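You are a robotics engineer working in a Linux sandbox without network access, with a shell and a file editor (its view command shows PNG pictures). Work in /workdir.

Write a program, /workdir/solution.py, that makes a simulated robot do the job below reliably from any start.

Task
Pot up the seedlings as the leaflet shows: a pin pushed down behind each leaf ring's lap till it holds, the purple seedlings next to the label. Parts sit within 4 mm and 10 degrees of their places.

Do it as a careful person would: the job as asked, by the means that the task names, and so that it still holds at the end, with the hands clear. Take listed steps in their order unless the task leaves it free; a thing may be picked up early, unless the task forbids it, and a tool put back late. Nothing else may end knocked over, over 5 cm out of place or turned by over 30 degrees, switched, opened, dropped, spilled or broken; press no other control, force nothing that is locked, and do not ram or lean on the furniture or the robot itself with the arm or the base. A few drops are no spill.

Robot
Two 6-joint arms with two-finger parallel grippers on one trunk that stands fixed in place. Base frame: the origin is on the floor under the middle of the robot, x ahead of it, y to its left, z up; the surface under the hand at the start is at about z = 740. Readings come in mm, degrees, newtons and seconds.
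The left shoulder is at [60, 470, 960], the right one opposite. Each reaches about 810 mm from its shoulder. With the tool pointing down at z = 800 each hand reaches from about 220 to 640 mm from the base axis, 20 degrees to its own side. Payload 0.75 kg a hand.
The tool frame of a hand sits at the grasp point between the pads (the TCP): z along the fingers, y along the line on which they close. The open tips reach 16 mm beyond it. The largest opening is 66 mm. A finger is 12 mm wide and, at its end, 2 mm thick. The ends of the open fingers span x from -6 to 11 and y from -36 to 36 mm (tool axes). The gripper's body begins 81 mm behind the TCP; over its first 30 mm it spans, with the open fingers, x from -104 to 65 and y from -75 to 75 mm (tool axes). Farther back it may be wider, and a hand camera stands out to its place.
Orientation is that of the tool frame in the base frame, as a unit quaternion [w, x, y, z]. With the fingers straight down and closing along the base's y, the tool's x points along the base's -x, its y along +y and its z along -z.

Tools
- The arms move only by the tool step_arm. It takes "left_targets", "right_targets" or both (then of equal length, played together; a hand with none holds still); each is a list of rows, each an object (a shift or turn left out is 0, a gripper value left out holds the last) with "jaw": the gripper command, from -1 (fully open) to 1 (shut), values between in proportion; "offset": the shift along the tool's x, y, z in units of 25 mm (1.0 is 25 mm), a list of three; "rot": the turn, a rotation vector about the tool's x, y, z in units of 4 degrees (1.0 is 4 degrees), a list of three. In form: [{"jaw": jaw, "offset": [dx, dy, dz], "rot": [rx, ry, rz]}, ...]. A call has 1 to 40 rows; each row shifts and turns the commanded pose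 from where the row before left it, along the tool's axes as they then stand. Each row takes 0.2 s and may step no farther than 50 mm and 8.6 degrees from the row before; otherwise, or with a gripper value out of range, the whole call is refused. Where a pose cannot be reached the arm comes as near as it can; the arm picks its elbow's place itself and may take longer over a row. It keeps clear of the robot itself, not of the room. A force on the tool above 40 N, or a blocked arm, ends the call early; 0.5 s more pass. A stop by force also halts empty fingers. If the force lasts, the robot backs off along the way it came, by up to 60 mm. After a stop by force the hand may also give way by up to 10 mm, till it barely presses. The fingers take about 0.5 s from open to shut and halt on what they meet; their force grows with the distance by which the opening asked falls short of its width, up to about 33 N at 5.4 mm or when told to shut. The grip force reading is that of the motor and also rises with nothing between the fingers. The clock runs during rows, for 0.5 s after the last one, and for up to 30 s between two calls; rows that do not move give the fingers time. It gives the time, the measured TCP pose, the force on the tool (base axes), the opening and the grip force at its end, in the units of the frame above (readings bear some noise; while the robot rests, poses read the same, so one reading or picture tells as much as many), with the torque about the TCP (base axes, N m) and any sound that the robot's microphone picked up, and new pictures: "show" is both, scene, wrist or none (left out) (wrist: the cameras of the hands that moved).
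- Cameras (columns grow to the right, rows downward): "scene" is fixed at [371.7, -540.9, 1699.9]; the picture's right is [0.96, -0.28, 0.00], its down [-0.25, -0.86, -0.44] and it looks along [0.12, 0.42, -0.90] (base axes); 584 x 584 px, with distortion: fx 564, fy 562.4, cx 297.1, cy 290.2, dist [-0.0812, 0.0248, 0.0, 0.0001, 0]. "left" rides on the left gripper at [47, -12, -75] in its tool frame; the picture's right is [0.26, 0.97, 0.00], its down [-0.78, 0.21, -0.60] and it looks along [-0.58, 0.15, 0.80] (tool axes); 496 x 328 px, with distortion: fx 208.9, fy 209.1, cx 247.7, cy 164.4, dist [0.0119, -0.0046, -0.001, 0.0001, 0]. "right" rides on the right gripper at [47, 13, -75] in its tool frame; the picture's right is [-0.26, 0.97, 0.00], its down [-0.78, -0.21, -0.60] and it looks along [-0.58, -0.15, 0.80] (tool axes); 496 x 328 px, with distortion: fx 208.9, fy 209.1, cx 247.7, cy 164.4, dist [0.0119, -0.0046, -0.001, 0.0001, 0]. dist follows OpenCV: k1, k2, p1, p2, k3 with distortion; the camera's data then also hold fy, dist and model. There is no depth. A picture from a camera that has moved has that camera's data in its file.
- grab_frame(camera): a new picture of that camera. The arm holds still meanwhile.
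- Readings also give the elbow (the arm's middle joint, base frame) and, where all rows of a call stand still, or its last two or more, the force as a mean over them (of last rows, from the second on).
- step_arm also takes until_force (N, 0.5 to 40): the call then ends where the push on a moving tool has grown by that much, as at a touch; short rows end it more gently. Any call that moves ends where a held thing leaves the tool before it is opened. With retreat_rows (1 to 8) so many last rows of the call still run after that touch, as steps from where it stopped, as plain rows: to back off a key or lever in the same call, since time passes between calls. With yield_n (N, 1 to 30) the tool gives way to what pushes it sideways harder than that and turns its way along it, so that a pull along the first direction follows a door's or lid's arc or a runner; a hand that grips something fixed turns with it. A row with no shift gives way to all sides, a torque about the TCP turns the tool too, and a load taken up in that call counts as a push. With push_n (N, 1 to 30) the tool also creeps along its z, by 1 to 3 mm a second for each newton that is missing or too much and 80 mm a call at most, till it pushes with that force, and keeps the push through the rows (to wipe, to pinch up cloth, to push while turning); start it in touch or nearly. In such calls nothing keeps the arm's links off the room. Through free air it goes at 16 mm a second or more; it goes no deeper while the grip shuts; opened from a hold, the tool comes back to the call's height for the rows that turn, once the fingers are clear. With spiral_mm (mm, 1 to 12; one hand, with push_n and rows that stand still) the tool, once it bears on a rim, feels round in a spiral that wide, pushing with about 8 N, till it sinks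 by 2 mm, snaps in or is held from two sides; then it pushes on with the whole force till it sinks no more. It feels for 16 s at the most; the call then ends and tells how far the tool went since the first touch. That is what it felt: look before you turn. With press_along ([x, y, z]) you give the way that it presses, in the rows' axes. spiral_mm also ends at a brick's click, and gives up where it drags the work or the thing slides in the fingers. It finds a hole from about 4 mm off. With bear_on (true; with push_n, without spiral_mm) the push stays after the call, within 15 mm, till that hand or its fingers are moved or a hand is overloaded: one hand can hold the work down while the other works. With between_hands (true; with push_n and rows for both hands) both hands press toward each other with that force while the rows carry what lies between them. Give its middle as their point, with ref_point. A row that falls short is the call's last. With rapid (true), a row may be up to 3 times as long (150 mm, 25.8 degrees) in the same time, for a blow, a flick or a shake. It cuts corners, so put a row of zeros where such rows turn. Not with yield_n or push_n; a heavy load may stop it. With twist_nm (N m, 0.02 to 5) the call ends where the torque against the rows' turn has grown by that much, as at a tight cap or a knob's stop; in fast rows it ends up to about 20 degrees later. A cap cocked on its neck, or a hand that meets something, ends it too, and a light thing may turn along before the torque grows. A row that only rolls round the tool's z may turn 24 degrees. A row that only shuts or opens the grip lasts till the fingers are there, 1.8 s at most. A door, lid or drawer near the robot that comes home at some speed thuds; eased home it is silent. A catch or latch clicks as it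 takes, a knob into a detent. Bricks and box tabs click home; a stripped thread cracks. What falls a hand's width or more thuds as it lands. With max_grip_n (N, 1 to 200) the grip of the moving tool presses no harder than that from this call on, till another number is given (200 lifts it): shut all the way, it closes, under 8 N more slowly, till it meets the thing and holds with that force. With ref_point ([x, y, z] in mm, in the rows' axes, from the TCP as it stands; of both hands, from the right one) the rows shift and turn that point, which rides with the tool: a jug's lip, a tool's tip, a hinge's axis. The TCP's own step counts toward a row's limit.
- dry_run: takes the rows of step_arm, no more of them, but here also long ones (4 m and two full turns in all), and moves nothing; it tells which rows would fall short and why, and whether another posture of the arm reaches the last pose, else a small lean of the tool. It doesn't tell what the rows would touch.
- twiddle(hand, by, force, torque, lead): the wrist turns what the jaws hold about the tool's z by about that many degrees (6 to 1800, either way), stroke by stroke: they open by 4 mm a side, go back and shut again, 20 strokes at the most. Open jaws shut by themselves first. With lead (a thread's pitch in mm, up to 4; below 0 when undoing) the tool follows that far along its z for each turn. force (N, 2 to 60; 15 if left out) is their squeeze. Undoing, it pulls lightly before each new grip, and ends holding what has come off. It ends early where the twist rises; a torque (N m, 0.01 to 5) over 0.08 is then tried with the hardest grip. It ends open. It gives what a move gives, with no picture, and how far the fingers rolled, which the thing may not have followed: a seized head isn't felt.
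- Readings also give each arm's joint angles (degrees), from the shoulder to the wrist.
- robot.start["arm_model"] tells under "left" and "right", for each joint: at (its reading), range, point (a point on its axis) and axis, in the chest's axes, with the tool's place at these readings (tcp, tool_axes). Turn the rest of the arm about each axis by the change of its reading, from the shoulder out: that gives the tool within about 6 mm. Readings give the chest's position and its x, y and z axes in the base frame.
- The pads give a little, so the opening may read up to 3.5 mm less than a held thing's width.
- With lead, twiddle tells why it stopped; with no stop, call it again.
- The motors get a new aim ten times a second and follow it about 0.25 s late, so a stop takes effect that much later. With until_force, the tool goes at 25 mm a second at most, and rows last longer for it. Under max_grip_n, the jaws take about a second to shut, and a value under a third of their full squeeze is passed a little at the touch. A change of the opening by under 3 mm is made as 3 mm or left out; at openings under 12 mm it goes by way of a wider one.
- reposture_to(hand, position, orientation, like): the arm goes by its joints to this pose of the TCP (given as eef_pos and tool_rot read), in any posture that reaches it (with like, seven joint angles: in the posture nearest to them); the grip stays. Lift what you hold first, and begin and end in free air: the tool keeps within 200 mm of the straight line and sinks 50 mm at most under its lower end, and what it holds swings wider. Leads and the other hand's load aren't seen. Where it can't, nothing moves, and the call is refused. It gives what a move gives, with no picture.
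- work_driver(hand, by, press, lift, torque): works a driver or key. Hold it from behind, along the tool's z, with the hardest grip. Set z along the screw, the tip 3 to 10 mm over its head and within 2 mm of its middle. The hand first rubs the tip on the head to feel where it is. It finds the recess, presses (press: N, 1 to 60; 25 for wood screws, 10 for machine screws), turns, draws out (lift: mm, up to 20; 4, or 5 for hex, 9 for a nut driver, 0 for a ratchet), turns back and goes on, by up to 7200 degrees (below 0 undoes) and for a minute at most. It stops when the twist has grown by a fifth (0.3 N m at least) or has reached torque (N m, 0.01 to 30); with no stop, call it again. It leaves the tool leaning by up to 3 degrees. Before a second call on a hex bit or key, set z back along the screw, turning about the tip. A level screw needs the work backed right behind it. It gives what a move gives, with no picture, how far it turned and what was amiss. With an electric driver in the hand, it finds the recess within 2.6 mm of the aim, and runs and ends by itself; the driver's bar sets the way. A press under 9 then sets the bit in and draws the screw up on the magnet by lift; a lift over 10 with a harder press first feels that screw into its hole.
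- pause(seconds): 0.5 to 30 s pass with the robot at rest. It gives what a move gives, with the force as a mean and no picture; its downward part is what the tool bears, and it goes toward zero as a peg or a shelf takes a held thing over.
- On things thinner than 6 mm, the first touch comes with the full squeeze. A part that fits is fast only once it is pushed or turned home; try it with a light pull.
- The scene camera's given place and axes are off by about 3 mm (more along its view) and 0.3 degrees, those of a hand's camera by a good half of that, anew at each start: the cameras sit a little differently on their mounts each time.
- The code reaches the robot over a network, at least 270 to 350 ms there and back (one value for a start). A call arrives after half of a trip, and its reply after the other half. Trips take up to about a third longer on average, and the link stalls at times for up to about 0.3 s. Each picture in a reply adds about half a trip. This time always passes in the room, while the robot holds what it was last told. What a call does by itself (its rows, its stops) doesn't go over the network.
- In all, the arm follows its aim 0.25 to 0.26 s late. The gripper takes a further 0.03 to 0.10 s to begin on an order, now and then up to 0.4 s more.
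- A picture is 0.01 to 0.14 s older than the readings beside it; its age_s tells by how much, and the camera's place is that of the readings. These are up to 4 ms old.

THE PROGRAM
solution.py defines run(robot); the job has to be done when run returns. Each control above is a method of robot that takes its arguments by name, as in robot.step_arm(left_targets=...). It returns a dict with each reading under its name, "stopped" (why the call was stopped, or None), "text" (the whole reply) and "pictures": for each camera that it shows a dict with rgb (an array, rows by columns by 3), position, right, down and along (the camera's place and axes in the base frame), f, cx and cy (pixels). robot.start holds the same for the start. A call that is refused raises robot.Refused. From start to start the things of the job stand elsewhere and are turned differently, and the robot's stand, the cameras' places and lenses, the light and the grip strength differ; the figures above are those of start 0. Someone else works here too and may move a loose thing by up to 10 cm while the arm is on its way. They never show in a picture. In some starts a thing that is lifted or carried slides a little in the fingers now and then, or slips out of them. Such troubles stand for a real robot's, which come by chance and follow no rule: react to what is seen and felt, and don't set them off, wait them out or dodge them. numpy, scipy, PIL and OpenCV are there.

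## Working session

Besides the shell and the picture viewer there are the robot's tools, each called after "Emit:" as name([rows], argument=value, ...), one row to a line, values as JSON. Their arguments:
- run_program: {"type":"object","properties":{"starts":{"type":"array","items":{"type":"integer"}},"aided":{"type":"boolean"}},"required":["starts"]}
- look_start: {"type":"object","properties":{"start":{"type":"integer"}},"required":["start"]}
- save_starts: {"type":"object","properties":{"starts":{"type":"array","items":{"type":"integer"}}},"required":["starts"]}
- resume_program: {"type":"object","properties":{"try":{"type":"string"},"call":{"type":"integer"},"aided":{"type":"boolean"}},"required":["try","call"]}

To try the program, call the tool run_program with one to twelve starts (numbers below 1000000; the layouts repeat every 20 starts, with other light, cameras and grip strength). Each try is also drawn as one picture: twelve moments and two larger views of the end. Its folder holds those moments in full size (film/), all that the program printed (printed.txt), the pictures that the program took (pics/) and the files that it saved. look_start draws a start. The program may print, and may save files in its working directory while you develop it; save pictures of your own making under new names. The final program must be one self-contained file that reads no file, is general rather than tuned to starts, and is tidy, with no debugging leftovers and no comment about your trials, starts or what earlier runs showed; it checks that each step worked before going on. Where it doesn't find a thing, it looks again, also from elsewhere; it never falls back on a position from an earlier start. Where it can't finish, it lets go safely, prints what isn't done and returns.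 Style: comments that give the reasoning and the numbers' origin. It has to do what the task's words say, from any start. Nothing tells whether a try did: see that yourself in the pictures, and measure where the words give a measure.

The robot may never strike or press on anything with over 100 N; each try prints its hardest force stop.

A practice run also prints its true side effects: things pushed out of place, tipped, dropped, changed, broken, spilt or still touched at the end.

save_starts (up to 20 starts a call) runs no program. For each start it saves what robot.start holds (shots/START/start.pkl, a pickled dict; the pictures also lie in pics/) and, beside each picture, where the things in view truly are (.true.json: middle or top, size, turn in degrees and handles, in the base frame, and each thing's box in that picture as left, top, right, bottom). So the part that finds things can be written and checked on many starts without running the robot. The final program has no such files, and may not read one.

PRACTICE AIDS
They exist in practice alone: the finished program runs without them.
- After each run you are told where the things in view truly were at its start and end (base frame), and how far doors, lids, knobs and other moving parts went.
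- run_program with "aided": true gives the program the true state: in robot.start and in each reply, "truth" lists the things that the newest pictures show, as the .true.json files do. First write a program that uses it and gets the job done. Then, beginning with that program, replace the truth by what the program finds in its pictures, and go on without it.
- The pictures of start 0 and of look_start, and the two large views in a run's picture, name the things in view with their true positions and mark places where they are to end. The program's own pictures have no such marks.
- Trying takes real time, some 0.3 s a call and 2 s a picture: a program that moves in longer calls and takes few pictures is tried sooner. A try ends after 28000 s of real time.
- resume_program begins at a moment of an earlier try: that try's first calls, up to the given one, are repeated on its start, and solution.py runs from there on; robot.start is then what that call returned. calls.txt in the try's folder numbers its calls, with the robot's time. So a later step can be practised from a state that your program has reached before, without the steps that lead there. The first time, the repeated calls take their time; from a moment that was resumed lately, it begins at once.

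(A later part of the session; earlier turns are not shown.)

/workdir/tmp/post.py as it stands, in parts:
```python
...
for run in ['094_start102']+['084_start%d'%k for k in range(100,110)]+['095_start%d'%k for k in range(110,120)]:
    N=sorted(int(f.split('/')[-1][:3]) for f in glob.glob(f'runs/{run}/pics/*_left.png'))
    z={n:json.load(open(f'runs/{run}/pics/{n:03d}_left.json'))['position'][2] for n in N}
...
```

Emit:
run_program(starts=[120,121,122,123,124,125,126,127,128,129])

```text
start 120: the program ran to its end; ended at 1497 s after 553 calls; force stops 0; side effects: none; picture: runs/099_start120/film.png
truly, at the start (base frame, mm): black potting tray middle [503.0, -23.0, 757.0], turned -97.0 degrees; rolled leaf ring middle [374.0, 390.0, 765.0], turned -78.0 degrees; green plug seedling middle [385.0, -238.0, 789.0], turned -86.0 degrees; rolled leaf ring middle [370.0, 314.0, 765.0], turned -133.0 degrees; green plug seedling middle [505.0, -309.0, 789.0], turned -86.0 degrees; rolled leaf ring middle [458.0, 384.0, 765.0], turned -33.0 degrees; green plug seedling middle [397.0, -397.0, 789.0], turned -86.0 degrees; rolled leaf ring middle [452.0, 308.0, 765.0], turned -88.0 degrees; purple plug seedling middle [499.0, -229.0, 789.0], turned -86.0 degrees; rolled leaf ring middle [539.0, 382.0, 765.0], turned -113.0 degrees; purple plug seedling middle [391.0, -318.0, 789.0], turned -86.0 degrees; rolled leaf ring middle [535.0, 302.0, 765.0], turned -58.0 degrees; purple plug seedling middle [516.0, -405.0, 789.0], turned 121.0 degrees; yellow row label middle [594.0, -282.0, 789.0], turned -86.0 degrees; parts board middle [475.0, -311.0, 754.0], turned -86.0 degrees
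truly, at the end (base frame, mm): black potting tray middle [428.0, 80.0, 757.0], turned -178.0 degrees; rolled leaf ring middle [495.0, 130.0, 771.0], turned -178.0 degrees; green plug seedling middle [496.0, 128.0, 795.0], turned -178.0 degrees; rolled leaf ring middle [426.0, 128.0, 771.0], turned -175.0 degrees; green plug seedling middle [357.0, 123.0, 795.0], turned -177.0 degrees; rolled leaf ring middle [428.0, 58.0, 771.0], turned -175.0 degrees; green plug seedling middle [426.0, 126.0, 795.0], turned -177.0 degrees; rolled leaf ring middle [358.0, 56.0, 771.0], turned -174.0 degrees; purple plug seedling middle [429.0, 56.0, 795.0], turned -178.0 degrees; rolled leaf ring middle [357.0, 124.0, 771.0], turned -178.0 degrees; purple plug seedling middle [498.0, 58.0, 795.0], turned -177.0 degrees; rolled leaf ring middle [499.0, 62.0, 771.0], turned -180.0 degrees; purple plug seedling middle [359.0, 55.0, 795.0], turned -178.0 degrees; yellow row label middle [432.0, 6.0, 795.0], turned 1.0 degrees; palm rib pin middle [427.0, 76.0, 786.0], turned -141.0 degrees; palm rib pin middle [495.0, 148.0, 786.0], turned -155.0 degrees
All six seedlings are potted up, and the label is in.

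start 121: the program ran to its end; ended at 1543 s after 598 calls; force stops 0; side effects: none; picture: runs/099_start121/film.png
truly, at the start (base frame, mm): black potting tray middle [475.0, 45.0, 757.0], turned -79.0 degrees; rolled leaf ring middle [313.0, 424.0, 765.0], turned -78.0 degrees; green plug seedling middle [352.0, -185.0, 789.0], turned -90.0 degrees; rolled leaf ring middle [309.0, 348.0, 765.0], turned -133.0 degrees; green plug seedling middle [468.0, -264.0, 789.0], turned -90.0 degrees; rolled leaf ring middle [397.0, 418.0, 765.0], turned -33.0 degrees; green plug seedling middle [354.0, -345.0, 789.0], turned -90.0 degrees; rolled leaf ring middle [392.0, 342.0, 765.0], turned -88.0 degrees; purple plug seedling middle [467.0, -184.0, 789.0], turned -90.0 degrees; rolled leaf ring middle [479.0, 417.0, 765.0], turned -113.0 degrees; purple plug seedling middle [353.0, -265.0, 789.0], turned -90.0 degrees; rolled leaf ring middle [475.0, 337.0, 765.0], turned -58.0 degrees; purple plug seedling middle [469.0, -344.0, 789.0], turned -90.0 degrees; yellow row label middle [559.0, -243.0, 789.0], turned -90.0 degrees; palm rib pin middle [308.0, 269.0, 768.0], turned 177.0 degrees; palm rib pin middle [352.0, 267.0, 768.0], turned 177.0 degrees
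truly, at the end (base frame, mm): black potting tray middle [382.0, 92.0, 757.0], turned -179.0 degrees; rolled leaf ring middle [451.0, 140.0, 771.0], turned -174.0 degrees; green plug seedling middle [452.0, 138.0, 795.0], turned -178.0 degrees; rolled leaf ring middle [382.0, 139.0, 771.0], turned -176.0 degrees; green plug seedling middle [312.0, 135.0, 795.0], turned -178.0 degrees; rolled leaf ring middle [452.0, 70.0, 771.0], turned -175.0 degrees; green plug seedling middle [382.0, 136.0, 795.0], turned -179.0 degrees; rolled leaf ring middle [313.0, 67.0, 771.0], turned -175.0 degrees; purple plug seedling middle [314.0, 66.0, 795.0], turned -178.0 degrees; rolled leaf ring middle [312.0, 137.0, 771.0], turned -178.0 degrees; purple plug seedling middle [454.0, 68.0, 795.0], turned -178.0 degrees; rolled leaf ring middle [382.0, 69.0, 771.0], turned -176.0 degrees; purple plug seedling middle [384.0, 66.0, 795.0], turned -178.0 degrees; yellow row label middle [384.0, 17.0, 795.0], turned 1.0 degrees; palm rib pin middle [381.0, 87.0, 786.0], turned -141.0 degrees; palm rib pin middle [451.0, 88.0, 786.0], turned -141.0 degrees
All six seedlings are potted up, and the label is in.

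start 122: the program ran to its end; ended at 1500 s after 554 calls; force stops 0; side effects: none; picture: runs/099_start122/film.png
truly, at the start (base frame, mm): black potting tray middle [452.0, 42.0, 757.0], turned -115.0 degrees; rolled leaf ring middle [317.0, 441.0, 765.0], turned -75.0 degrees; green plug seedling middle [349.0, -185.0, 789.0], turned -88.0 degrees; rolled leaf ring middle [318.0, 366.0, 765.0], turned -130.0 degrees; green plug seedling middle [466.0, -261.0, 789.0], turned -88.0 degrees; rolled leaf ring middle [401.0, 440.0, 765.0], turned -30.0 degrees; green plug seedling middle [339.0, -335.0, 789.0], turned 109.0 degrees; rolled leaf ring middle [400.0, 364.0, 765.0], turned -85.0 degrees; purple plug seedling middle [464.0, -181.0, 789.0], turned -88.0 degrees; rolled leaf ring middle [483.0, 443.0, 765.0], turned -110.0 degrees; purple plug seedling middle [351.0, -265.0, 789.0], turned -88.0 degrees; rolled leaf ring middle [484.0, 362.0, 765.0], turned -55.0 degrees; purple plug seedling middle [469.0, -341.0, 789.0], turned -88.0 degrees; yellow row label middle [557.0, -239.0, 789.0], turned -88.0 degrees; palm rib pin middle [320.0, 287.0, 768.0], turned 180.0 degrees; parts board middle [436.0, -262.0, 754.0], turned -88.0 degrees
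truly, at the end (base frame, mm): black potting tray middle [384.0, 81.0, 757.0], turned -180.0 degrees; rolled leaf ring middle [385.0, 128.0, 771.0], turned -174.0 degrees; green plug seedling middle [385.0, 125.0, 795.0], turned -180.0 degrees; rolled leaf ring middle [454.0, 128.0, 771.0], turned -178.0 degrees; green plug seedling middle [315.0, 124.0, 795.0], turned -179.0 degrees; rolled leaf ring middle [455.0, 57.0, 771.0], turned -177.0 degrees; green plug seedling middle [454.0, 126.0, 795.0], turned -178.0 degrees; rolled leaf ring middle [315.0, 58.0, 771.0], turned -175.0 degrees; purple plug seedling middle [386.0, 56.0, 795.0], turned -179.0 degrees; rolled leaf ring middle [315.0, 128.0, 771.0], turned -176.0 degrees; purple plug seedling middle [315.0, 55.0, 795.0], turned -179.0 degrees; rolled leaf ring middle [385.0, 58.0, 771.0], turned -180.0 degrees; purple plug seedling middle [455.0, 55.0, 795.0], turned -179.0 degrees; yellow row label middle [385.0, 7.0, 795.0], turned 0.0 degrees; palm rib pin middle [385.0, 76.0, 786.0], turned -145.0 degrees; palm rib pin middle [453.0, 146.0, 787.0], turned -155.0 degrees
ring 5: the ring is no longer where it was
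All six seedlings are potted up, and the label is in.

start 123: the program ran to its end; ended at 1476 s after 554 calls; force stops 0; side effects: none; picture: runs/099_start123/film.png
truly, at the start (base frame, mm): black potting tray middle [438.0, 24.0, 757.0], turned -89.0 degrees; rolled leaf ring middle [322.0, 385.0, 765.0], turned -80.0 degrees; green plug seedling middle [345.0, -215.0, 789.0], turned -90.0 degrees; rolled leaf ring middle [316.0, 309.0, 765.0], turned -135.0 degrees; green plug seedling middle [460.0, -295.0, 789.0], turned -90.0 degrees; rolled leaf ring middle [406.0, 376.0, 765.0], turned -35.0 degrees; green plug seedling middle [345.0, -375.0, 789.0], turned -90.0 degrees; rolled leaf ring middle [398.0, 300.0, 765.0], turned -90.0 degrees; purple plug seedling middle [460.0, -215.0, 789.0], turned -90.0 degrees; rolled leaf ring middle [487.0, 372.0, 765.0], turned -115.0 degrees; purple plug seedling middle [351.0, -280.0, 789.0], turned 151.0 degrees; rolled leaf ring middle [481.0, 291.0, 765.0], turned -60.0 degrees; purple plug seedling middle [460.0, -375.0, 789.0], turned -90.0 degrees; yellow row label middle [551.0, -275.0, 789.0], turned -90.0 degrees; palm rib pin middle [311.0, 230.0, 768.0], turned 175.0 degrees; palm rib pin middle [355.0, 226.0, 768.0], turned 175.0 degrees
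truly, at the end (base frame, mm): black potting tray middle [378.0, 58.0, 757.0], turned -179.0 degrees; rolled leaf ring middle [448.0, 107.0, 771.0], turned -178.0 degrees; green plug seedling middle [376.0, 103.0, 795.0], turned -179.0 degrees; rolled leaf ring middle [377.0, 105.0, 771.0], turned -175.0 degrees; green plug seedling middle [308.0, 103.0, 795.0], turned -178.0 degrees; rolled leaf ring middle [378.0, 36.0, 771.0], turned -174.0 degrees; green plug seedling middle [448.0, 104.0, 795.0], turned -179.0 degrees; rolled leaf ring middle [308.0, 36.0, 771.0], turned -179.0 degrees; purple plug seedling middle [378.0, 34.0, 795.0], turned -179.0 degrees; rolled leaf ring middle [308.0, 105.0, 771.0], turned -180.0 degrees; purple plug seedling middle [308.0, 35.0, 795.0], turned -179.0 degrees; rolled leaf ring middle [447.0, 37.0, 771.0], turned -178.0 degrees; purple plug seedling middle [446.0, 34.0, 795.0], turned -180.0 degrees; yellow row label middle [378.0, -17.0, 795.0], turned 1.0 degrees; palm rib pin middle [376.0, 54.0, 787.0], turned -140.0 degrees; palm rib pin middle [447.0, 55.0, 786.0], turned -142.0 degrees
All six seedlings are potted up, and the label is in.

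start 124: the program ran to its end; ended at 1529 s after 576 calls; force stops 0; side effects: none; picture: runs/099_start124/film.png
truly, at the start (base frame, mm): black potting tray middle [436.0, 53.0, 757.0], turned -99.0 degrees; rolled leaf ring middle [341.0, 435.0, 765.0], turned -81.0 degrees; green plug seedling middle [316.0, -167.0, 789.0], turned -86.0 degrees; rolled leaf ring middle [334.0, 360.0, 765.0], turned -136.0 degrees; green plug seedling middle [436.0, -239.0, 789.0], turned -86.0 degrees; rolled leaf ring middle [425.0, 426.0, 765.0], turned -36.0 degrees; green plug seedling middle [327.0, -326.0, 789.0], turned -86.0 degrees; rolled leaf ring middle [416.0, 350.0, 765.0], turned -91.0 degrees; purple plug seedling middle [431.0, -159.0, 789.0], turned -86.0 degrees; rolled leaf ring middle [507.0, 421.0, 765.0], turned -116.0 degrees; purple plug seedling middle [321.0, -247.0, 789.0], turned -86.0 degrees; rolled leaf ring middle [499.0, 341.0, 765.0], turned -61.0 degrees; purple plug seedling middle [441.0, -336.0, 789.0], turned 143.0 degrees; yellow row label middle [525.0, -213.0, 789.0], turned -86.0 degrees; palm rib pin middle [329.0, 281.0, 768.0], turned 175.0 degrees; palm rib pin middle [373.0, 277.0, 768.0], turned 175.0 degrees
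truly, at the end (base frame, mm): black potting tray middle [387.0, 68.0, 757.0], turned -178.0 degrees; rolled leaf ring middle [315.0, 113.0, 771.0], turned -177.0 degrees; green plug seedling middle [454.0, 115.0, 795.0], turned -179.0 degrees; rolled leaf ring middle [455.0, 117.0, 771.0], turned -180.0 degrees; green plug seedling middle [316.0, 111.0, 795.0], turned -177.0 degrees; rolled leaf ring middle [388.0, 46.0, 771.0], turned -178.0 degrees; green plug seedling middle [384.0, 113.0, 795.0], turned -177.0 degrees; rolled leaf ring middle [318.0, 44.0, 771.0], turned -176.0 degrees; purple plug seedling middle [387.0, 44.0, 795.0], turned -178.0 degrees; rolled leaf ring middle [385.0, 116.0, 771.0], turned 179.0 degrees; purple plug seedling middle [456.0, 46.0, 795.0], turned -178.0 degrees; rolled leaf ring middle [456.0, 48.0, 771.0], turned -175.0 degrees; purple plug seedling middle [318.0, 41.0, 795.0], turned -178.0 degrees; yellow row label middle [389.0, -6.0, 795.0], turned 2.0 degrees; palm rib pin middle [387.0, 64.0, 786.0], turned -140.0 degrees; palm rib pin middle [455.0, 135.0, 786.0], turned -155.0 degrees
All six seedlings are potted up, and the label is in.

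start 125: the program ran to its end; ended at 1392 s after 510 calls; force stops 0; side effects: none; picture: runs/099_start125/film.png
truly, at the start (base frame, mm): black potting tray middle [521.0, 111.0, 757.0], turned -88.0 degrees; rolled leaf ring middle [385.0, 466.0, 765.0], turned -75.0 degrees; green plug seedling middle [413.0, -126.0, 789.0], turned -97.0 degrees; rolled leaf ring middle [385.0, 391.0, 765.0], turned -130.0 degrees; green plug seedling middle [518.0, -218.0, 789.0], turned -97.0 degrees; rolled leaf ring middle [469.0, 464.0, 765.0], turned -30.0 degrees; green plug seedling middle [395.0, -303.0, 789.0], turned 26.0 degrees; rolled leaf ring middle [467.0, 388.0, 765.0], turned -85.0 degrees; purple plug seedling middle [527.0, -139.0, 789.0], turned -97.0 degrees; rolled leaf ring middle [551.0, 467.0, 765.0], turned -110.0 degrees; purple plug seedling middle [404.0, -205.0, 789.0], turned -97.0 degrees; rolled leaf ring middle [551.0, 387.0, 765.0], turned -55.0 degrees; purple plug seedling middle [509.0, -298.0, 789.0], turned -97.0 degrees; yellow row label middle [611.0, -209.0, 789.0], turned -97.0 degrees; palm rib pin middle [431.0, 311.0, 768.0], turned 180.0 degrees; parts board middle [488.0, -215.0, 754.0], turned -97.0 degrees
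truly, at the end (base frame, mm): black potting tray middle [439.0, 116.0, 757.0], turned -179.0 degrees; rolled leaf ring middle [508.0, 165.0, 771.0], turned -178.0 degrees; green plug seedling middle [439.0, 162.0, 795.0], turned -178.0 degrees; rolled leaf ring middle [438.0, 164.0, 771.0], turned 180.0 degrees; green plug seedling middle [368.0, 160.0, 795.0], turned -179.0 degrees; rolled leaf ring middle [439.0, 94.0, 771.0], turned -176.0 degrees; green plug seedling middle [508.0, 163.0, 795.0], turned -178.0 degrees; rolled leaf ring middle [369.0, 92.0, 771.0], turned -177.0 degrees; purple plug seedling middle [509.0, 93.0, 795.0], turned -179.0 degrees; rolled leaf ring middle [369.0, 163.0, 771.0], turned -179.0 degrees; purple plug seedling middle [370.0, 90.0, 795.0], turned -178.0 degrees; rolled leaf ring middle [509.0, 96.0, 771.0], turned -176.0 degrees; purple plug seedling middle [441.0, 92.0, 795.0], turned -178.0 degrees; yellow row label middle [441.0, 40.0, 795.0], turned 1.0 degrees; palm rib pin middle [438.0, 112.0, 787.0], turned -155.0 degrees; palm rib pin middle [508.0, 113.0, 786.0], turned -156.0 degrees
All six seedlings are potted up, and the label is in.

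start 126: the program ran to its end; ended at 1501 s after 565 calls; force stops 0; side effects: none; picture: runs/099_start126/film.png
truly, at the start (base frame, mm): black potting tray middle [520.0, 96.0, 757.0], turned -80.0 degrees; rolled leaf ring middle [431.0, 455.0, 765.0], turned -76.0 degrees; green plug seedling middle [449.0, -136.0, 789.0], turned -88.0 degrees; rolled leaf ring middle [431.0, 379.0, 765.0], turned -131.0 degrees; green plug seedling middle [567.0, -212.0, 789.0], turned -88.0 degrees; rolled leaf ring middle [515.0, 452.0, 765.0], turned -31.0 degrees; green plug seedling middle [435.0, -279.0, 789.0], turned -177.0 degrees; rolled leaf ring middle [513.0, 376.0, 765.0], turned -86.0 degrees; purple plug seedling middle [564.0, -132.0, 789.0], turned -88.0 degrees; rolled leaf ring middle [597.0, 455.0, 765.0], turned -111.0 degrees; purple plug seedling middle [452.0, -216.0, 789.0], turned -88.0 degrees; rolled leaf ring middle [597.0, 374.0, 765.0], turned -56.0 degrees; purple plug seedling middle [570.0, -292.0, 789.0], turned -88.0 degrees; yellow row label middle [657.0, -188.0, 789.0], turned -88.0 degrees; parts board middle [537.0, -213.0, 754.0], turned -88.0 degrees
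truly, at the end (base frame, mm): black potting tray middle [476.0, 122.0, 757.0], turned -178.0 degrees; rolled leaf ring middle [547.0, 103.0, 771.0], turned 179.0 degrees; green plug seedling middle [475.0, 169.0, 795.0], turned -178.0 degrees; rolled leaf ring middle [545.0, 172.0, 771.0], turned -179.0 degrees; green plug seedling middle [405.0, 165.0, 795.0], turned -178.0 degrees; rolled leaf ring middle [477.0, 100.0, 771.0], turned -178.0 degrees; green plug seedling middle [545.0, 170.0, 795.0], turned -180.0 degrees; rolled leaf ring middle [406.0, 99.0, 771.0], turned -177.0 degrees; purple plug seedling middle [547.0, 100.0, 795.0], turned -179.0 degrees; rolled leaf ring middle [474.0, 170.0, 771.0], turned -178.0 degrees; purple plug seedling middle [407.0, 96.0, 795.0], turned -179.0 degrees; rolled leaf ring middle [405.0, 168.0, 771.0], turned -180.0 degrees; purple plug seedling middle [477.0, 98.0, 795.0], turned -179.0 degrees; yellow row label middle [477.0, 48.0, 795.0], turned 2.0 degrees; palm rib pin middle [476.0, 118.0, 786.0], turned -153.0 degrees; palm rib pin middle [547.0, 120.0, 786.0], turned -158.0 degrees
All six seedlings are potted up, and the label is in.

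start 127: the program ran to its end; ended at 1437 s after 546 calls; force stops 0; side effects: none; picture: runs/099_start127/film.png
truly, at the start (base frame, mm): black potting tray middle [519.0, 131.0, 757.0], turned -92.0 degrees; rolled leaf ring middle [364.0, 513.0, 765.0], turned -73.0 degrees; green plug seedling middle [395.0, -65.0, 789.0], turned -90.0 degrees; rolled leaf ring middle [368.0, 438.0, 765.0], turned -128.0 degrees; green plug seedling middle [510.0, -145.0, 789.0], turned -90.0 degrees; rolled leaf ring middle [449.0, 515.0, 765.0], turned -28.0 degrees; green plug seedling middle [395.0, -225.0, 789.0], turned -90.0 degrees; rolled leaf ring middle [450.0, 439.0, 765.0], turned -83.0 degrees; purple plug seedling middle [524.0, -83.0, 789.0], turned -62.0 degrees; rolled leaf ring middle [530.0, 521.0, 765.0], turned -108.0 degrees; purple plug seedling middle [395.0, -145.0, 789.0], turned -90.0 degrees; rolled leaf ring middle [534.0, 441.0, 765.0], turned -53.0 degrees; purple plug seedling middle [510.0, -225.0, 789.0], turned -90.0 degrees; yellow row label middle [601.0, -125.0, 789.0], turned -90.0 degrees; parts board middle [480.0, -145.0, 754.0], turned -90.0 degrees
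truly, at the end (base frame, mm): black potting tray middle [429.0, 144.0, 757.0], turned -178.0 degrees; rolled leaf ring middle [496.0, 195.0, 771.0], turned -177.0 degrees; green plug seedling middle [426.0, 190.0, 795.0], turned -178.0 degrees; rolled leaf ring middle [427.0, 191.0, 771.0], turned -175.0 degrees; green plug seedling middle [359.0, 186.0, 795.0], turned -178.0 degrees; rolled leaf ring middle [430.0, 123.0, 771.0], turned -175.0 degrees; green plug seedling middle [497.0, 192.0, 795.0], turned -177.0 degrees; rolled leaf ring middle [359.0, 120.0, 771.0], turned -178.0 degrees; purple plug seedling middle [498.0, 123.0, 795.0], turned -178.0 degrees; rolled leaf ring middle [358.0, 189.0, 771.0], turned -178.0 degrees; purple plug seedling middle [360.0, 118.0, 795.0], turned -178.0 degrees; rolled leaf ring middle [498.0, 125.0, 771.0], turned -174.0 degrees; purple plug seedling middle [430.0, 121.0, 795.0], turned -178.0 degrees; yellow row label middle [431.0, 68.0, 795.0], turned 1.0 degrees; palm rib pin middle [428.0, 141.0, 786.0], turned -148.0 degrees; palm rib pin middle [496.0, 143.0, 786.0], turned -157.0 degrees
All six seedlings are potted up, and the label is in.

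start 128: the program ran to its end; ended at 586 s after 188 calls; force stops 0; side effects: none; picture: runs/099_start128/film.png
truly, at the start (base frame, mm): black potting tray middle [530.0, -12.0, 757.0], turned -101.0 degrees; rolled leaf ring middle [361.0, 370.0, 765.0], turned -77.0 degrees; green plug seedling middle [399.0, -222.0, 789.0], turned -95.0 degrees; rolled leaf ring middle [359.0, 294.0, 765.0], turned -132.0 degrees; green plug seedling middle [506.0, -313.0, 789.0], turned -95.0 degrees; rolled leaf ring middle [445.0, 366.0, 765.0], turned -32.0 degrees; green plug seedling middle [384.0, -382.0, 789.0], turned -95.0 degrees; rolled leaf ring middle [442.0, 290.0, 765.0], turned -87.0 degrees; purple plug seedling middle [522.0, -254.0, 789.0], turned -95.0 degrees; purple plug seedling middle [392.0, -302.0, 789.0], turned -95.0 degrees; rolled leaf ring middle [525.0, 286.0, 765.0], turned -57.0 degrees; purple plug seedling middle [499.0, -393.0, 789.0], turned -95.0 degrees; yellow row label middle [599.0, -301.0, 789.0], turned -95.0 degrees; parts board middle [476.0, -310.0, 754.0], turned -95.0 degrees; seed cloth middle [676.0, -501.0, 764.0], its own corners [[577.0, -481.0, 754.0], [651.0, -509.0, 741.0], [769.0, -518.0, 741.0], [669.0, -460.0, 778.0]], 14% lying open
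truly, at the end (base frame, mm): black potting tray middle [432.0, 69.0, 757.0], turned -178.0 degrees; rolled leaf ring middle [361.0, 370.0, 765.0], turned -77.0 degrees; green plug seedling middle [399.0, -222.0, 789.0], turned -95.0 degrees; rolled leaf ring middle [359.0, 294.0, 765.0], turned -132.0 degrees; green plug seedling middle [506.0, -313.0, 789.0], turned -95.0 degrees; rolled leaf ring middle [504.0, 47.0, 776.0], turned 179.0 degrees; green plug seedling middle [384.0, -382.0, 789.0], turned -95.0 degrees; rolled leaf ring middle [362.0, 45.0, 771.0], turned -178.0 degrees; purple plug seedling middle [522.0, -254.0, 789.0], turned -95.0 degrees; rolled leaf ring middle [527.0, 366.0, 765.0], turned -112.0 degrees; purple plug seedling middle [392.0, -302.0, 789.0], turned -95.0 degrees; rolled leaf ring middle [432.0, 47.0, 771.0], turned -179.0 degrees; purple plug seedling middle [499.0, -393.0, 789.0], turned -95.0 degrees; yellow row label middle [599.0, -301.0, 789.0], turned -95.0 degrees; parts board middle [476.0, -310.0, 754.0], turned -95.0 degrees; parts board middle [479.0, 297.0, 786.0], turned -92.0 degrees
ring 3: the ring sits 7.1 mm and 22 degrees off
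ring 3: the ring can't be taken to its place as it is held
ring 3: the ring can't be taken to its place as it is held
ring 3: the ring can't be taken to its place as it is held
ring 3: the ring can't be taken to its place as it is held
ring 3: the ring is not seen clearly in the hand
Giving up: the ring is not seen clearly in the hand
Not done: ring 3, ring 4, ring 5, ring 6, pin 1, pin 2, pin 3, pin 4, pin 5, pin 6, seedling 1, seedling 2, seedling 3, seedling 4, seedling 5, seedling 6, label 1, last look 1

start 129: the program ran to its end; ended at 1147 s after 290 calls; force stops 0; side effects: none; picture: runs/099_start129/film.png
truly, at the start (base frame, mm): black potting tray middle [477.0, 103.0, 757.0], turned -100.0 degrees; rolled leaf ring middle [320.0, 481.0, 765.0], turned -74.0 degrees; green plug seedling middle [345.0, -115.0, 789.0], turned -90.0 degrees; rolled leaf ring middle [322.0, 405.0, 765.0], turned -129.0 degrees; green plug seedling middle [460.0, -195.0, 789.0], turned -90.0 degrees; rolled leaf ring middle [404.0, 481.0, 765.0], turned -29.0 degrees; green plug seedling middle [345.0, -275.0, 789.0], turned -90.0 degrees; rolled leaf ring middle [405.0, 405.0, 765.0], turned -84.0 degrees; purple plug seedling middle [460.0, -115.0, 789.0], turned -90.0 degrees; rolled leaf ring middle [486.0, 486.0, 765.0], turned -109.0 degrees; purple plug seedling middle [345.0, -195.0, 789.0], turned -90.0 degrees; rolled leaf ring middle [488.0, 406.0, 765.0], turned -54.0 degrees; purple plug seedling middle [460.0, -275.0, 789.0], turned -90.0 degrees; yellow row label middle [551.0, -175.0, 789.0], turned -90.0 degrees; palm rib pin middle [327.0, 326.0, 768.0], turned -179.0 degrees; palm rib pin middle [371.0, 327.0, 768.0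], turned -179.0 degrees
truly, at the end (base frame, mm): black potting tray middle [387.0, 89.0, 757.0], turned -178.0 degrees; rolled leaf ring middle [316.0, 134.0, 771.0], turned -178.0 degrees; green plug seedling middle [345.0, -115.0, 789.0], turned -90.0 degrees; rolled leaf ring middle [457.0, 68.0, 771.0], turned -177.0 degrees; green plug seedling middle [460.0, -195.0, 789.0], turned -90.0 degrees; rolled leaf ring middle [480.0, 312.0, 765.0], turned 141.0 degrees; green plug seedling middle [345.0, -275.0, 789.0], turned -90.0 degrees; rolled leaf ring middle [318.0, 66.0, 771.0], turned -178.0 degrees; purple plug seedling middle [460.0, -115.0, 789.0], turned -90.0 degrees; rolled leaf ring middle [389.0, 66.0, 771.0], turned -179.0 degrees; purple plug seedling middle [345.0, -195.0, 789.0], turned -90.0 degrees; rolled leaf ring middle [476.0, 362.0, 765.0], turned 171.0 degrees; purple plug seedling middle [460.0, -275.0, 789.0], turned -90.0 degrees; yellow row label middle [551.0, -175.0, 789.0], turned -90.0 degrees; palm rib pin middle [373.0, 325.0, 768.0], turned -178.0 degrees; palm rib pin middle [417.0, 327.0, 768.0], turned -179.0 degrees
ring 2: the ring is no longer in the hand
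ring 2: the ring is no longer in the hand
ring 5: no ring is seen
ring 5: no ring is seen
ring 5: no ring is seen
ring 5: no ring is seen
ring 5: no ring is seen
ring 5: no ring is seen
Giving up: no ring is seen
Not done: ring 5, ring 6, pin 1, pin 2, pin 3, pin 4, pin 5, pin 6, seedling 1, seedling 2, seedling 3, seedling 4, seedling 5, seedling 6, label 1, last look 1
```

```bash
cd /workdir; cat dev/pics.py; ls runs/099_start128/pics | grep png | tr '\n' ' ' | sed 's/_left.png//g'; echo; ls runs/099_start129/pics | grep png | tr '\n' ' ' | sed 's/_left.png//g'; sed -n 107,192p src/s5*.py
```

```text
import sys,glob,cv2,json,numpy as np
run,a,b=sys.argv[1],int(sys.argv[2]),int(sys.argv[3]);sc=float(sys.argv[4]) if len(sys.argv)>4 else 0.66;cols=int(sys.argv[5]) if len(sys.argv)>5 else 4
ims=[]
for f in sorted(glob.glob(f'/workdir/runs/{run}/pics/*.png')):
    n=int(f.split('/')[-1][:3])
    if a<=n<=b:
        im=cv2.resize(cv2.imread(f),None,fx=sc,fy=sc,interpolation=cv2.INTER_AREA if sc<1 else cv2.INTER_CUBIC);j=json.load(open(f[:-3]+'json'))
        cv2.putText(im,f"{n} {np.round(j['position']).astype(int)}",(3,14),0,.45,(0,255,255));ims.append(im)
while len(ims)%cols: ims.append(np.zeros_like(ims[0]))
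cv2.imwrite('/workdir/tmp/a.png',np.vstack([np.hstack(ims[i:i+cols]) for i in range(0,len(ims),cols)]));print(len(ims))
000 000_right.png 000_scene.png 003_right.png 005_right.png 007_right.png 008_right.png 010_right.png 011_right.png 013_right.png 014_right.png 016_right.png 019 021 023 024 026 027 029 030 032 033 042 044 051 052 054 059 061 080 081 086 088 099 100 106 108 133 134 135 137 138 139 141 142 148 154 155 157 158 159 161 167 174 175 176 177 179 180 185 193 194 195 196 198 199 203 210 211 212 213 214 216 220 221 222 228 
000 000_right.png 000_scene.png 003_right.png 005_right.png 007_right.png 008_right.png 010_right.png 011_right.png 013_right.png 014_right.png 016_right.png 019 020 022 023 025 026 028 029 031 032 041 043 050 051 053 058 060 072 074 080 082 083 084 088 089 090 092 093 098 099 100 102 105 106 107 109 110 115 116 124 125 126 127 128 130 134 135 143 144 149 150 163 164 165 166 168 169 170 171 172 173 174 176 177 178 179 180 182 184 185 187 188 189 190 191 193 194 195 196 197 198 199 200 202 203 204 205 206 207 208 210 212 213 214 215 232 233 234 235 236 237 239 240 241 242 243 244 245 246 247 248 250 251 252 253 254 255 256 257 260 261 262 263 264 265 266 267 269 270 271 272 273 274 275 276 277 278 279 280 282 283 284 286 287 288 289 291 292 293 294 295 296 297 298 299 300 301 302 304 305 306 307 308 309 310 312 313 315 316 317 318 319 320 321 322 323 324 325 326 327 329 330 331 332 333 334 335 336 338 339 341 342         doubt = 1.0 if gripped else 0.01
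        fit = Fit(view, rim, np.zeros(7), [*spread, 0.01, doubt], reaches)
        # An empty collar has a pale rim, too, but no green wall. Seen from above, only the wall's lower part shows.
        wall = shaped(np.r_[self.RIM - 5 * UP, self.RIM - 20 * UP], fit.values)
        if fit.share < 0.7 or fit.seen.sum() < 18 or view.read(view.leaf(), wall) @ view.sees(wall) < 6:
            return None
        yaws = np.arange(-24, 25, 2) if lap_known else np.arange(-180, 180, 3)
        start = max((np.r_[fit.values[:5], yaw, fit.values[6]] for yaw in yaws), key=lambda v: strength(view, lap(v), 4))
        both = Fit(view, lambda v: rim(v) + lap(v), np.r_[np.zeros(5), start[5], 0], [*spread, 10, doubt], (2, 1.5), start)
        share, seen = both.share_of(1)
        sure = seen >= 8 and share > (0.6 if abs(start[5]) < 20 else 0.75)  # less will do where it is expected
        fit = both if sure else fit
        # The rim alone hardly tells the tilt, and it is the foot that has to enter the collar.
        edges, leafy = list(self.moved(fit.values).foot_edges(view.eye, sure)), view.greenness + view.warmth / 2
        whole = Fit(view, lambda v: rim(v) + [Curve(shaped(points, v), leafy, kind, 3) for points, kind in edges],
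                    fit.values, [*spread[:3], 6, 6, 0.01, doubt], (9, 6, 3, 2, 2))
        share, seen = whole.share_of(1, 1 + len(edges))
        fit = whole if share > 0.6 and seen >= 10 and whole.share > 0.7 else fit
        ring = self.moved(fit.values)
        ring.sure, ring.match = sure, fit
        return ring

    def fit_held(self, view):
        return self.fit(view, (3, 3, 2, 1.5, 1.5), lap_known=True, gripped=True)

    @classmethod
    def search(cls, view, centre, half, level=BOARD):
        """Upright rings round a place: a pale circle of the right size with darker green in it."""
        ridge = view.light - cv2.GaussianBlur(view.light, (0, 0), 1.6)
        ridge, seen, grid = view.plan(np.clip(ridge, 0, 8), centre, level + cls.HEIGHT, half, 1.0)
        leaf = view.plan(view.leaf(), centre, level + cls.HEIGHT, half, 1.0)[0]
        radius = np.hypot(*np.meshgrid(*[np.arange(-22, 23)] * 2))
        score = local_mean(ridge, seen, np.abs(radius - cls.WALL) < 1.3, 0.6) * local_mean(leaf, seen, radius < 21, 0.5)
        return cls.distinct(cls(grid[index], np.eye(3)).fit(view, (3, 3, 3, 1, 1), (4, 3, 2))
                            for index in peaks(score, 9, 25) if score[index] > 0.25)


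class FallenRing(Body):
    """A ring that lies on its side or stands on its head. Its frame lies in its middle.

    Its pale edge and its lap then hardly show. So it is told by its green outline, and which
    end is the rim stays unknown.
    """

    SHAPE = np.concatenate([circle(end * Ring.HEIGHT / 2 * UP, Ring.RADIUS) for end in (-1, 1)])
    # It is gripped from outside, the tips 7 mm past its middle: they then clear a tray that it lies against.
    IN_HAND, OPENING, LOOK = np.array([3.5, 0.0, 9.0]), 54.0, 45.0

    @staticmethod
    def green(view):
        """Where a picture has a leaf's warm green, however much the gloss on its top has paled it."""
        red, green, blue = np.moveaxis(view.balanced(), 2, 0)
        return ndimage.binary_opening((green > 1.04 * np.maximum(red, blue)) & (red > 0.95 * blue) & (view.free > 0))

    @classmethod
    def search(cls, view):
        """The green patches below a camera that fill more than half of a circle as wide as a ring's diagonal."""
        green, seen, grid = view.plan(np.float32(cls.green(view)), view.eye, BOARD + Ring.RADIUS, 200, 2.0)
        share = local_mean(green, seen, np.hypot(*np.meshgrid(*[np.arange(-24, 25, 2)] * 2)) < 25, 0.8)
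        return [cls(grid[index], np.eye(3)) for index in peaks(share, 3, 25) if share[index] > 0.5]

    def fit(self, views):
        """The ring whose outline fits the green patch near this place in pictures from all sides, or None.

        An outline is told by how far it reaches in each of 32 directions, where nothing hides it.
        """
        ways, outlines = circle((0, 0, 0), 1, 32)[:, :2].T, []
        for view in views:
            patches = ndimage.label(self.green(view))[0]
            sizes = np.bincount(patches[view.silhouette(circle(self.place, 40)) & (patches > 0)], minlength=1)
            if sizes.max() > 300:
                pixels = np.argwhere(patches == sizes.argmax())[:, ::-1]
                free = sample(ndimage.minimum_filter(view.free, 5), pixels[(pixels @ ways).argmax(0)]) > 0
                outlines.append((view, ways[:, free], (pixels @ ways).max(0)[free]))

        def misses(values):
            points = self.moved(np.r_[values, 0]).point(self.SHAPE)
            return np.concatenate([(view.project(points) @ way).max(0) - reach for view, way, reach in outlines])

        if len(outlines) < 3:
            return None
        starts = [np.zeros(5)] + [np.r_[0, 0, 0, 90 * heading(yaw)[:2]] for yaw in range(0, 180, 30)]
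        best = min((least_squares(misses, start, loss="soft_l1", max_nfev=30) for start in starts), key=lambda fit: fit.cost)
        return self.moved(np.r_[best.x, 0]) if np.median(np.abs(best.fun)) < 2 else None  # blur makes 1 px
```

View /workdir/runs/099_start129/film.png

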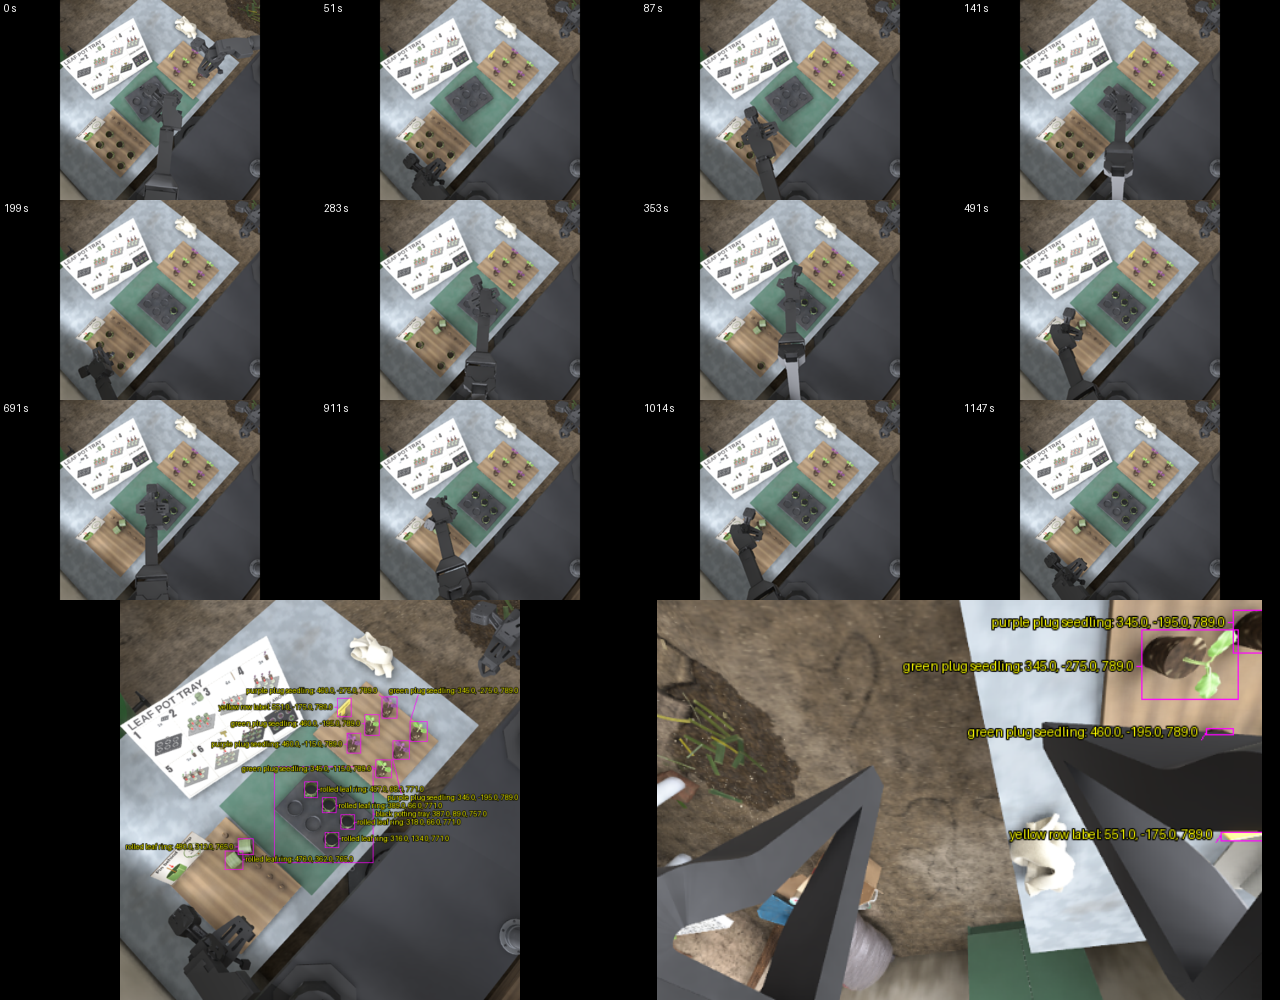

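```bash
cd /workdir && python3 dev/pics.py 099_start129 172 233 0.5 6
```

```text
42
```

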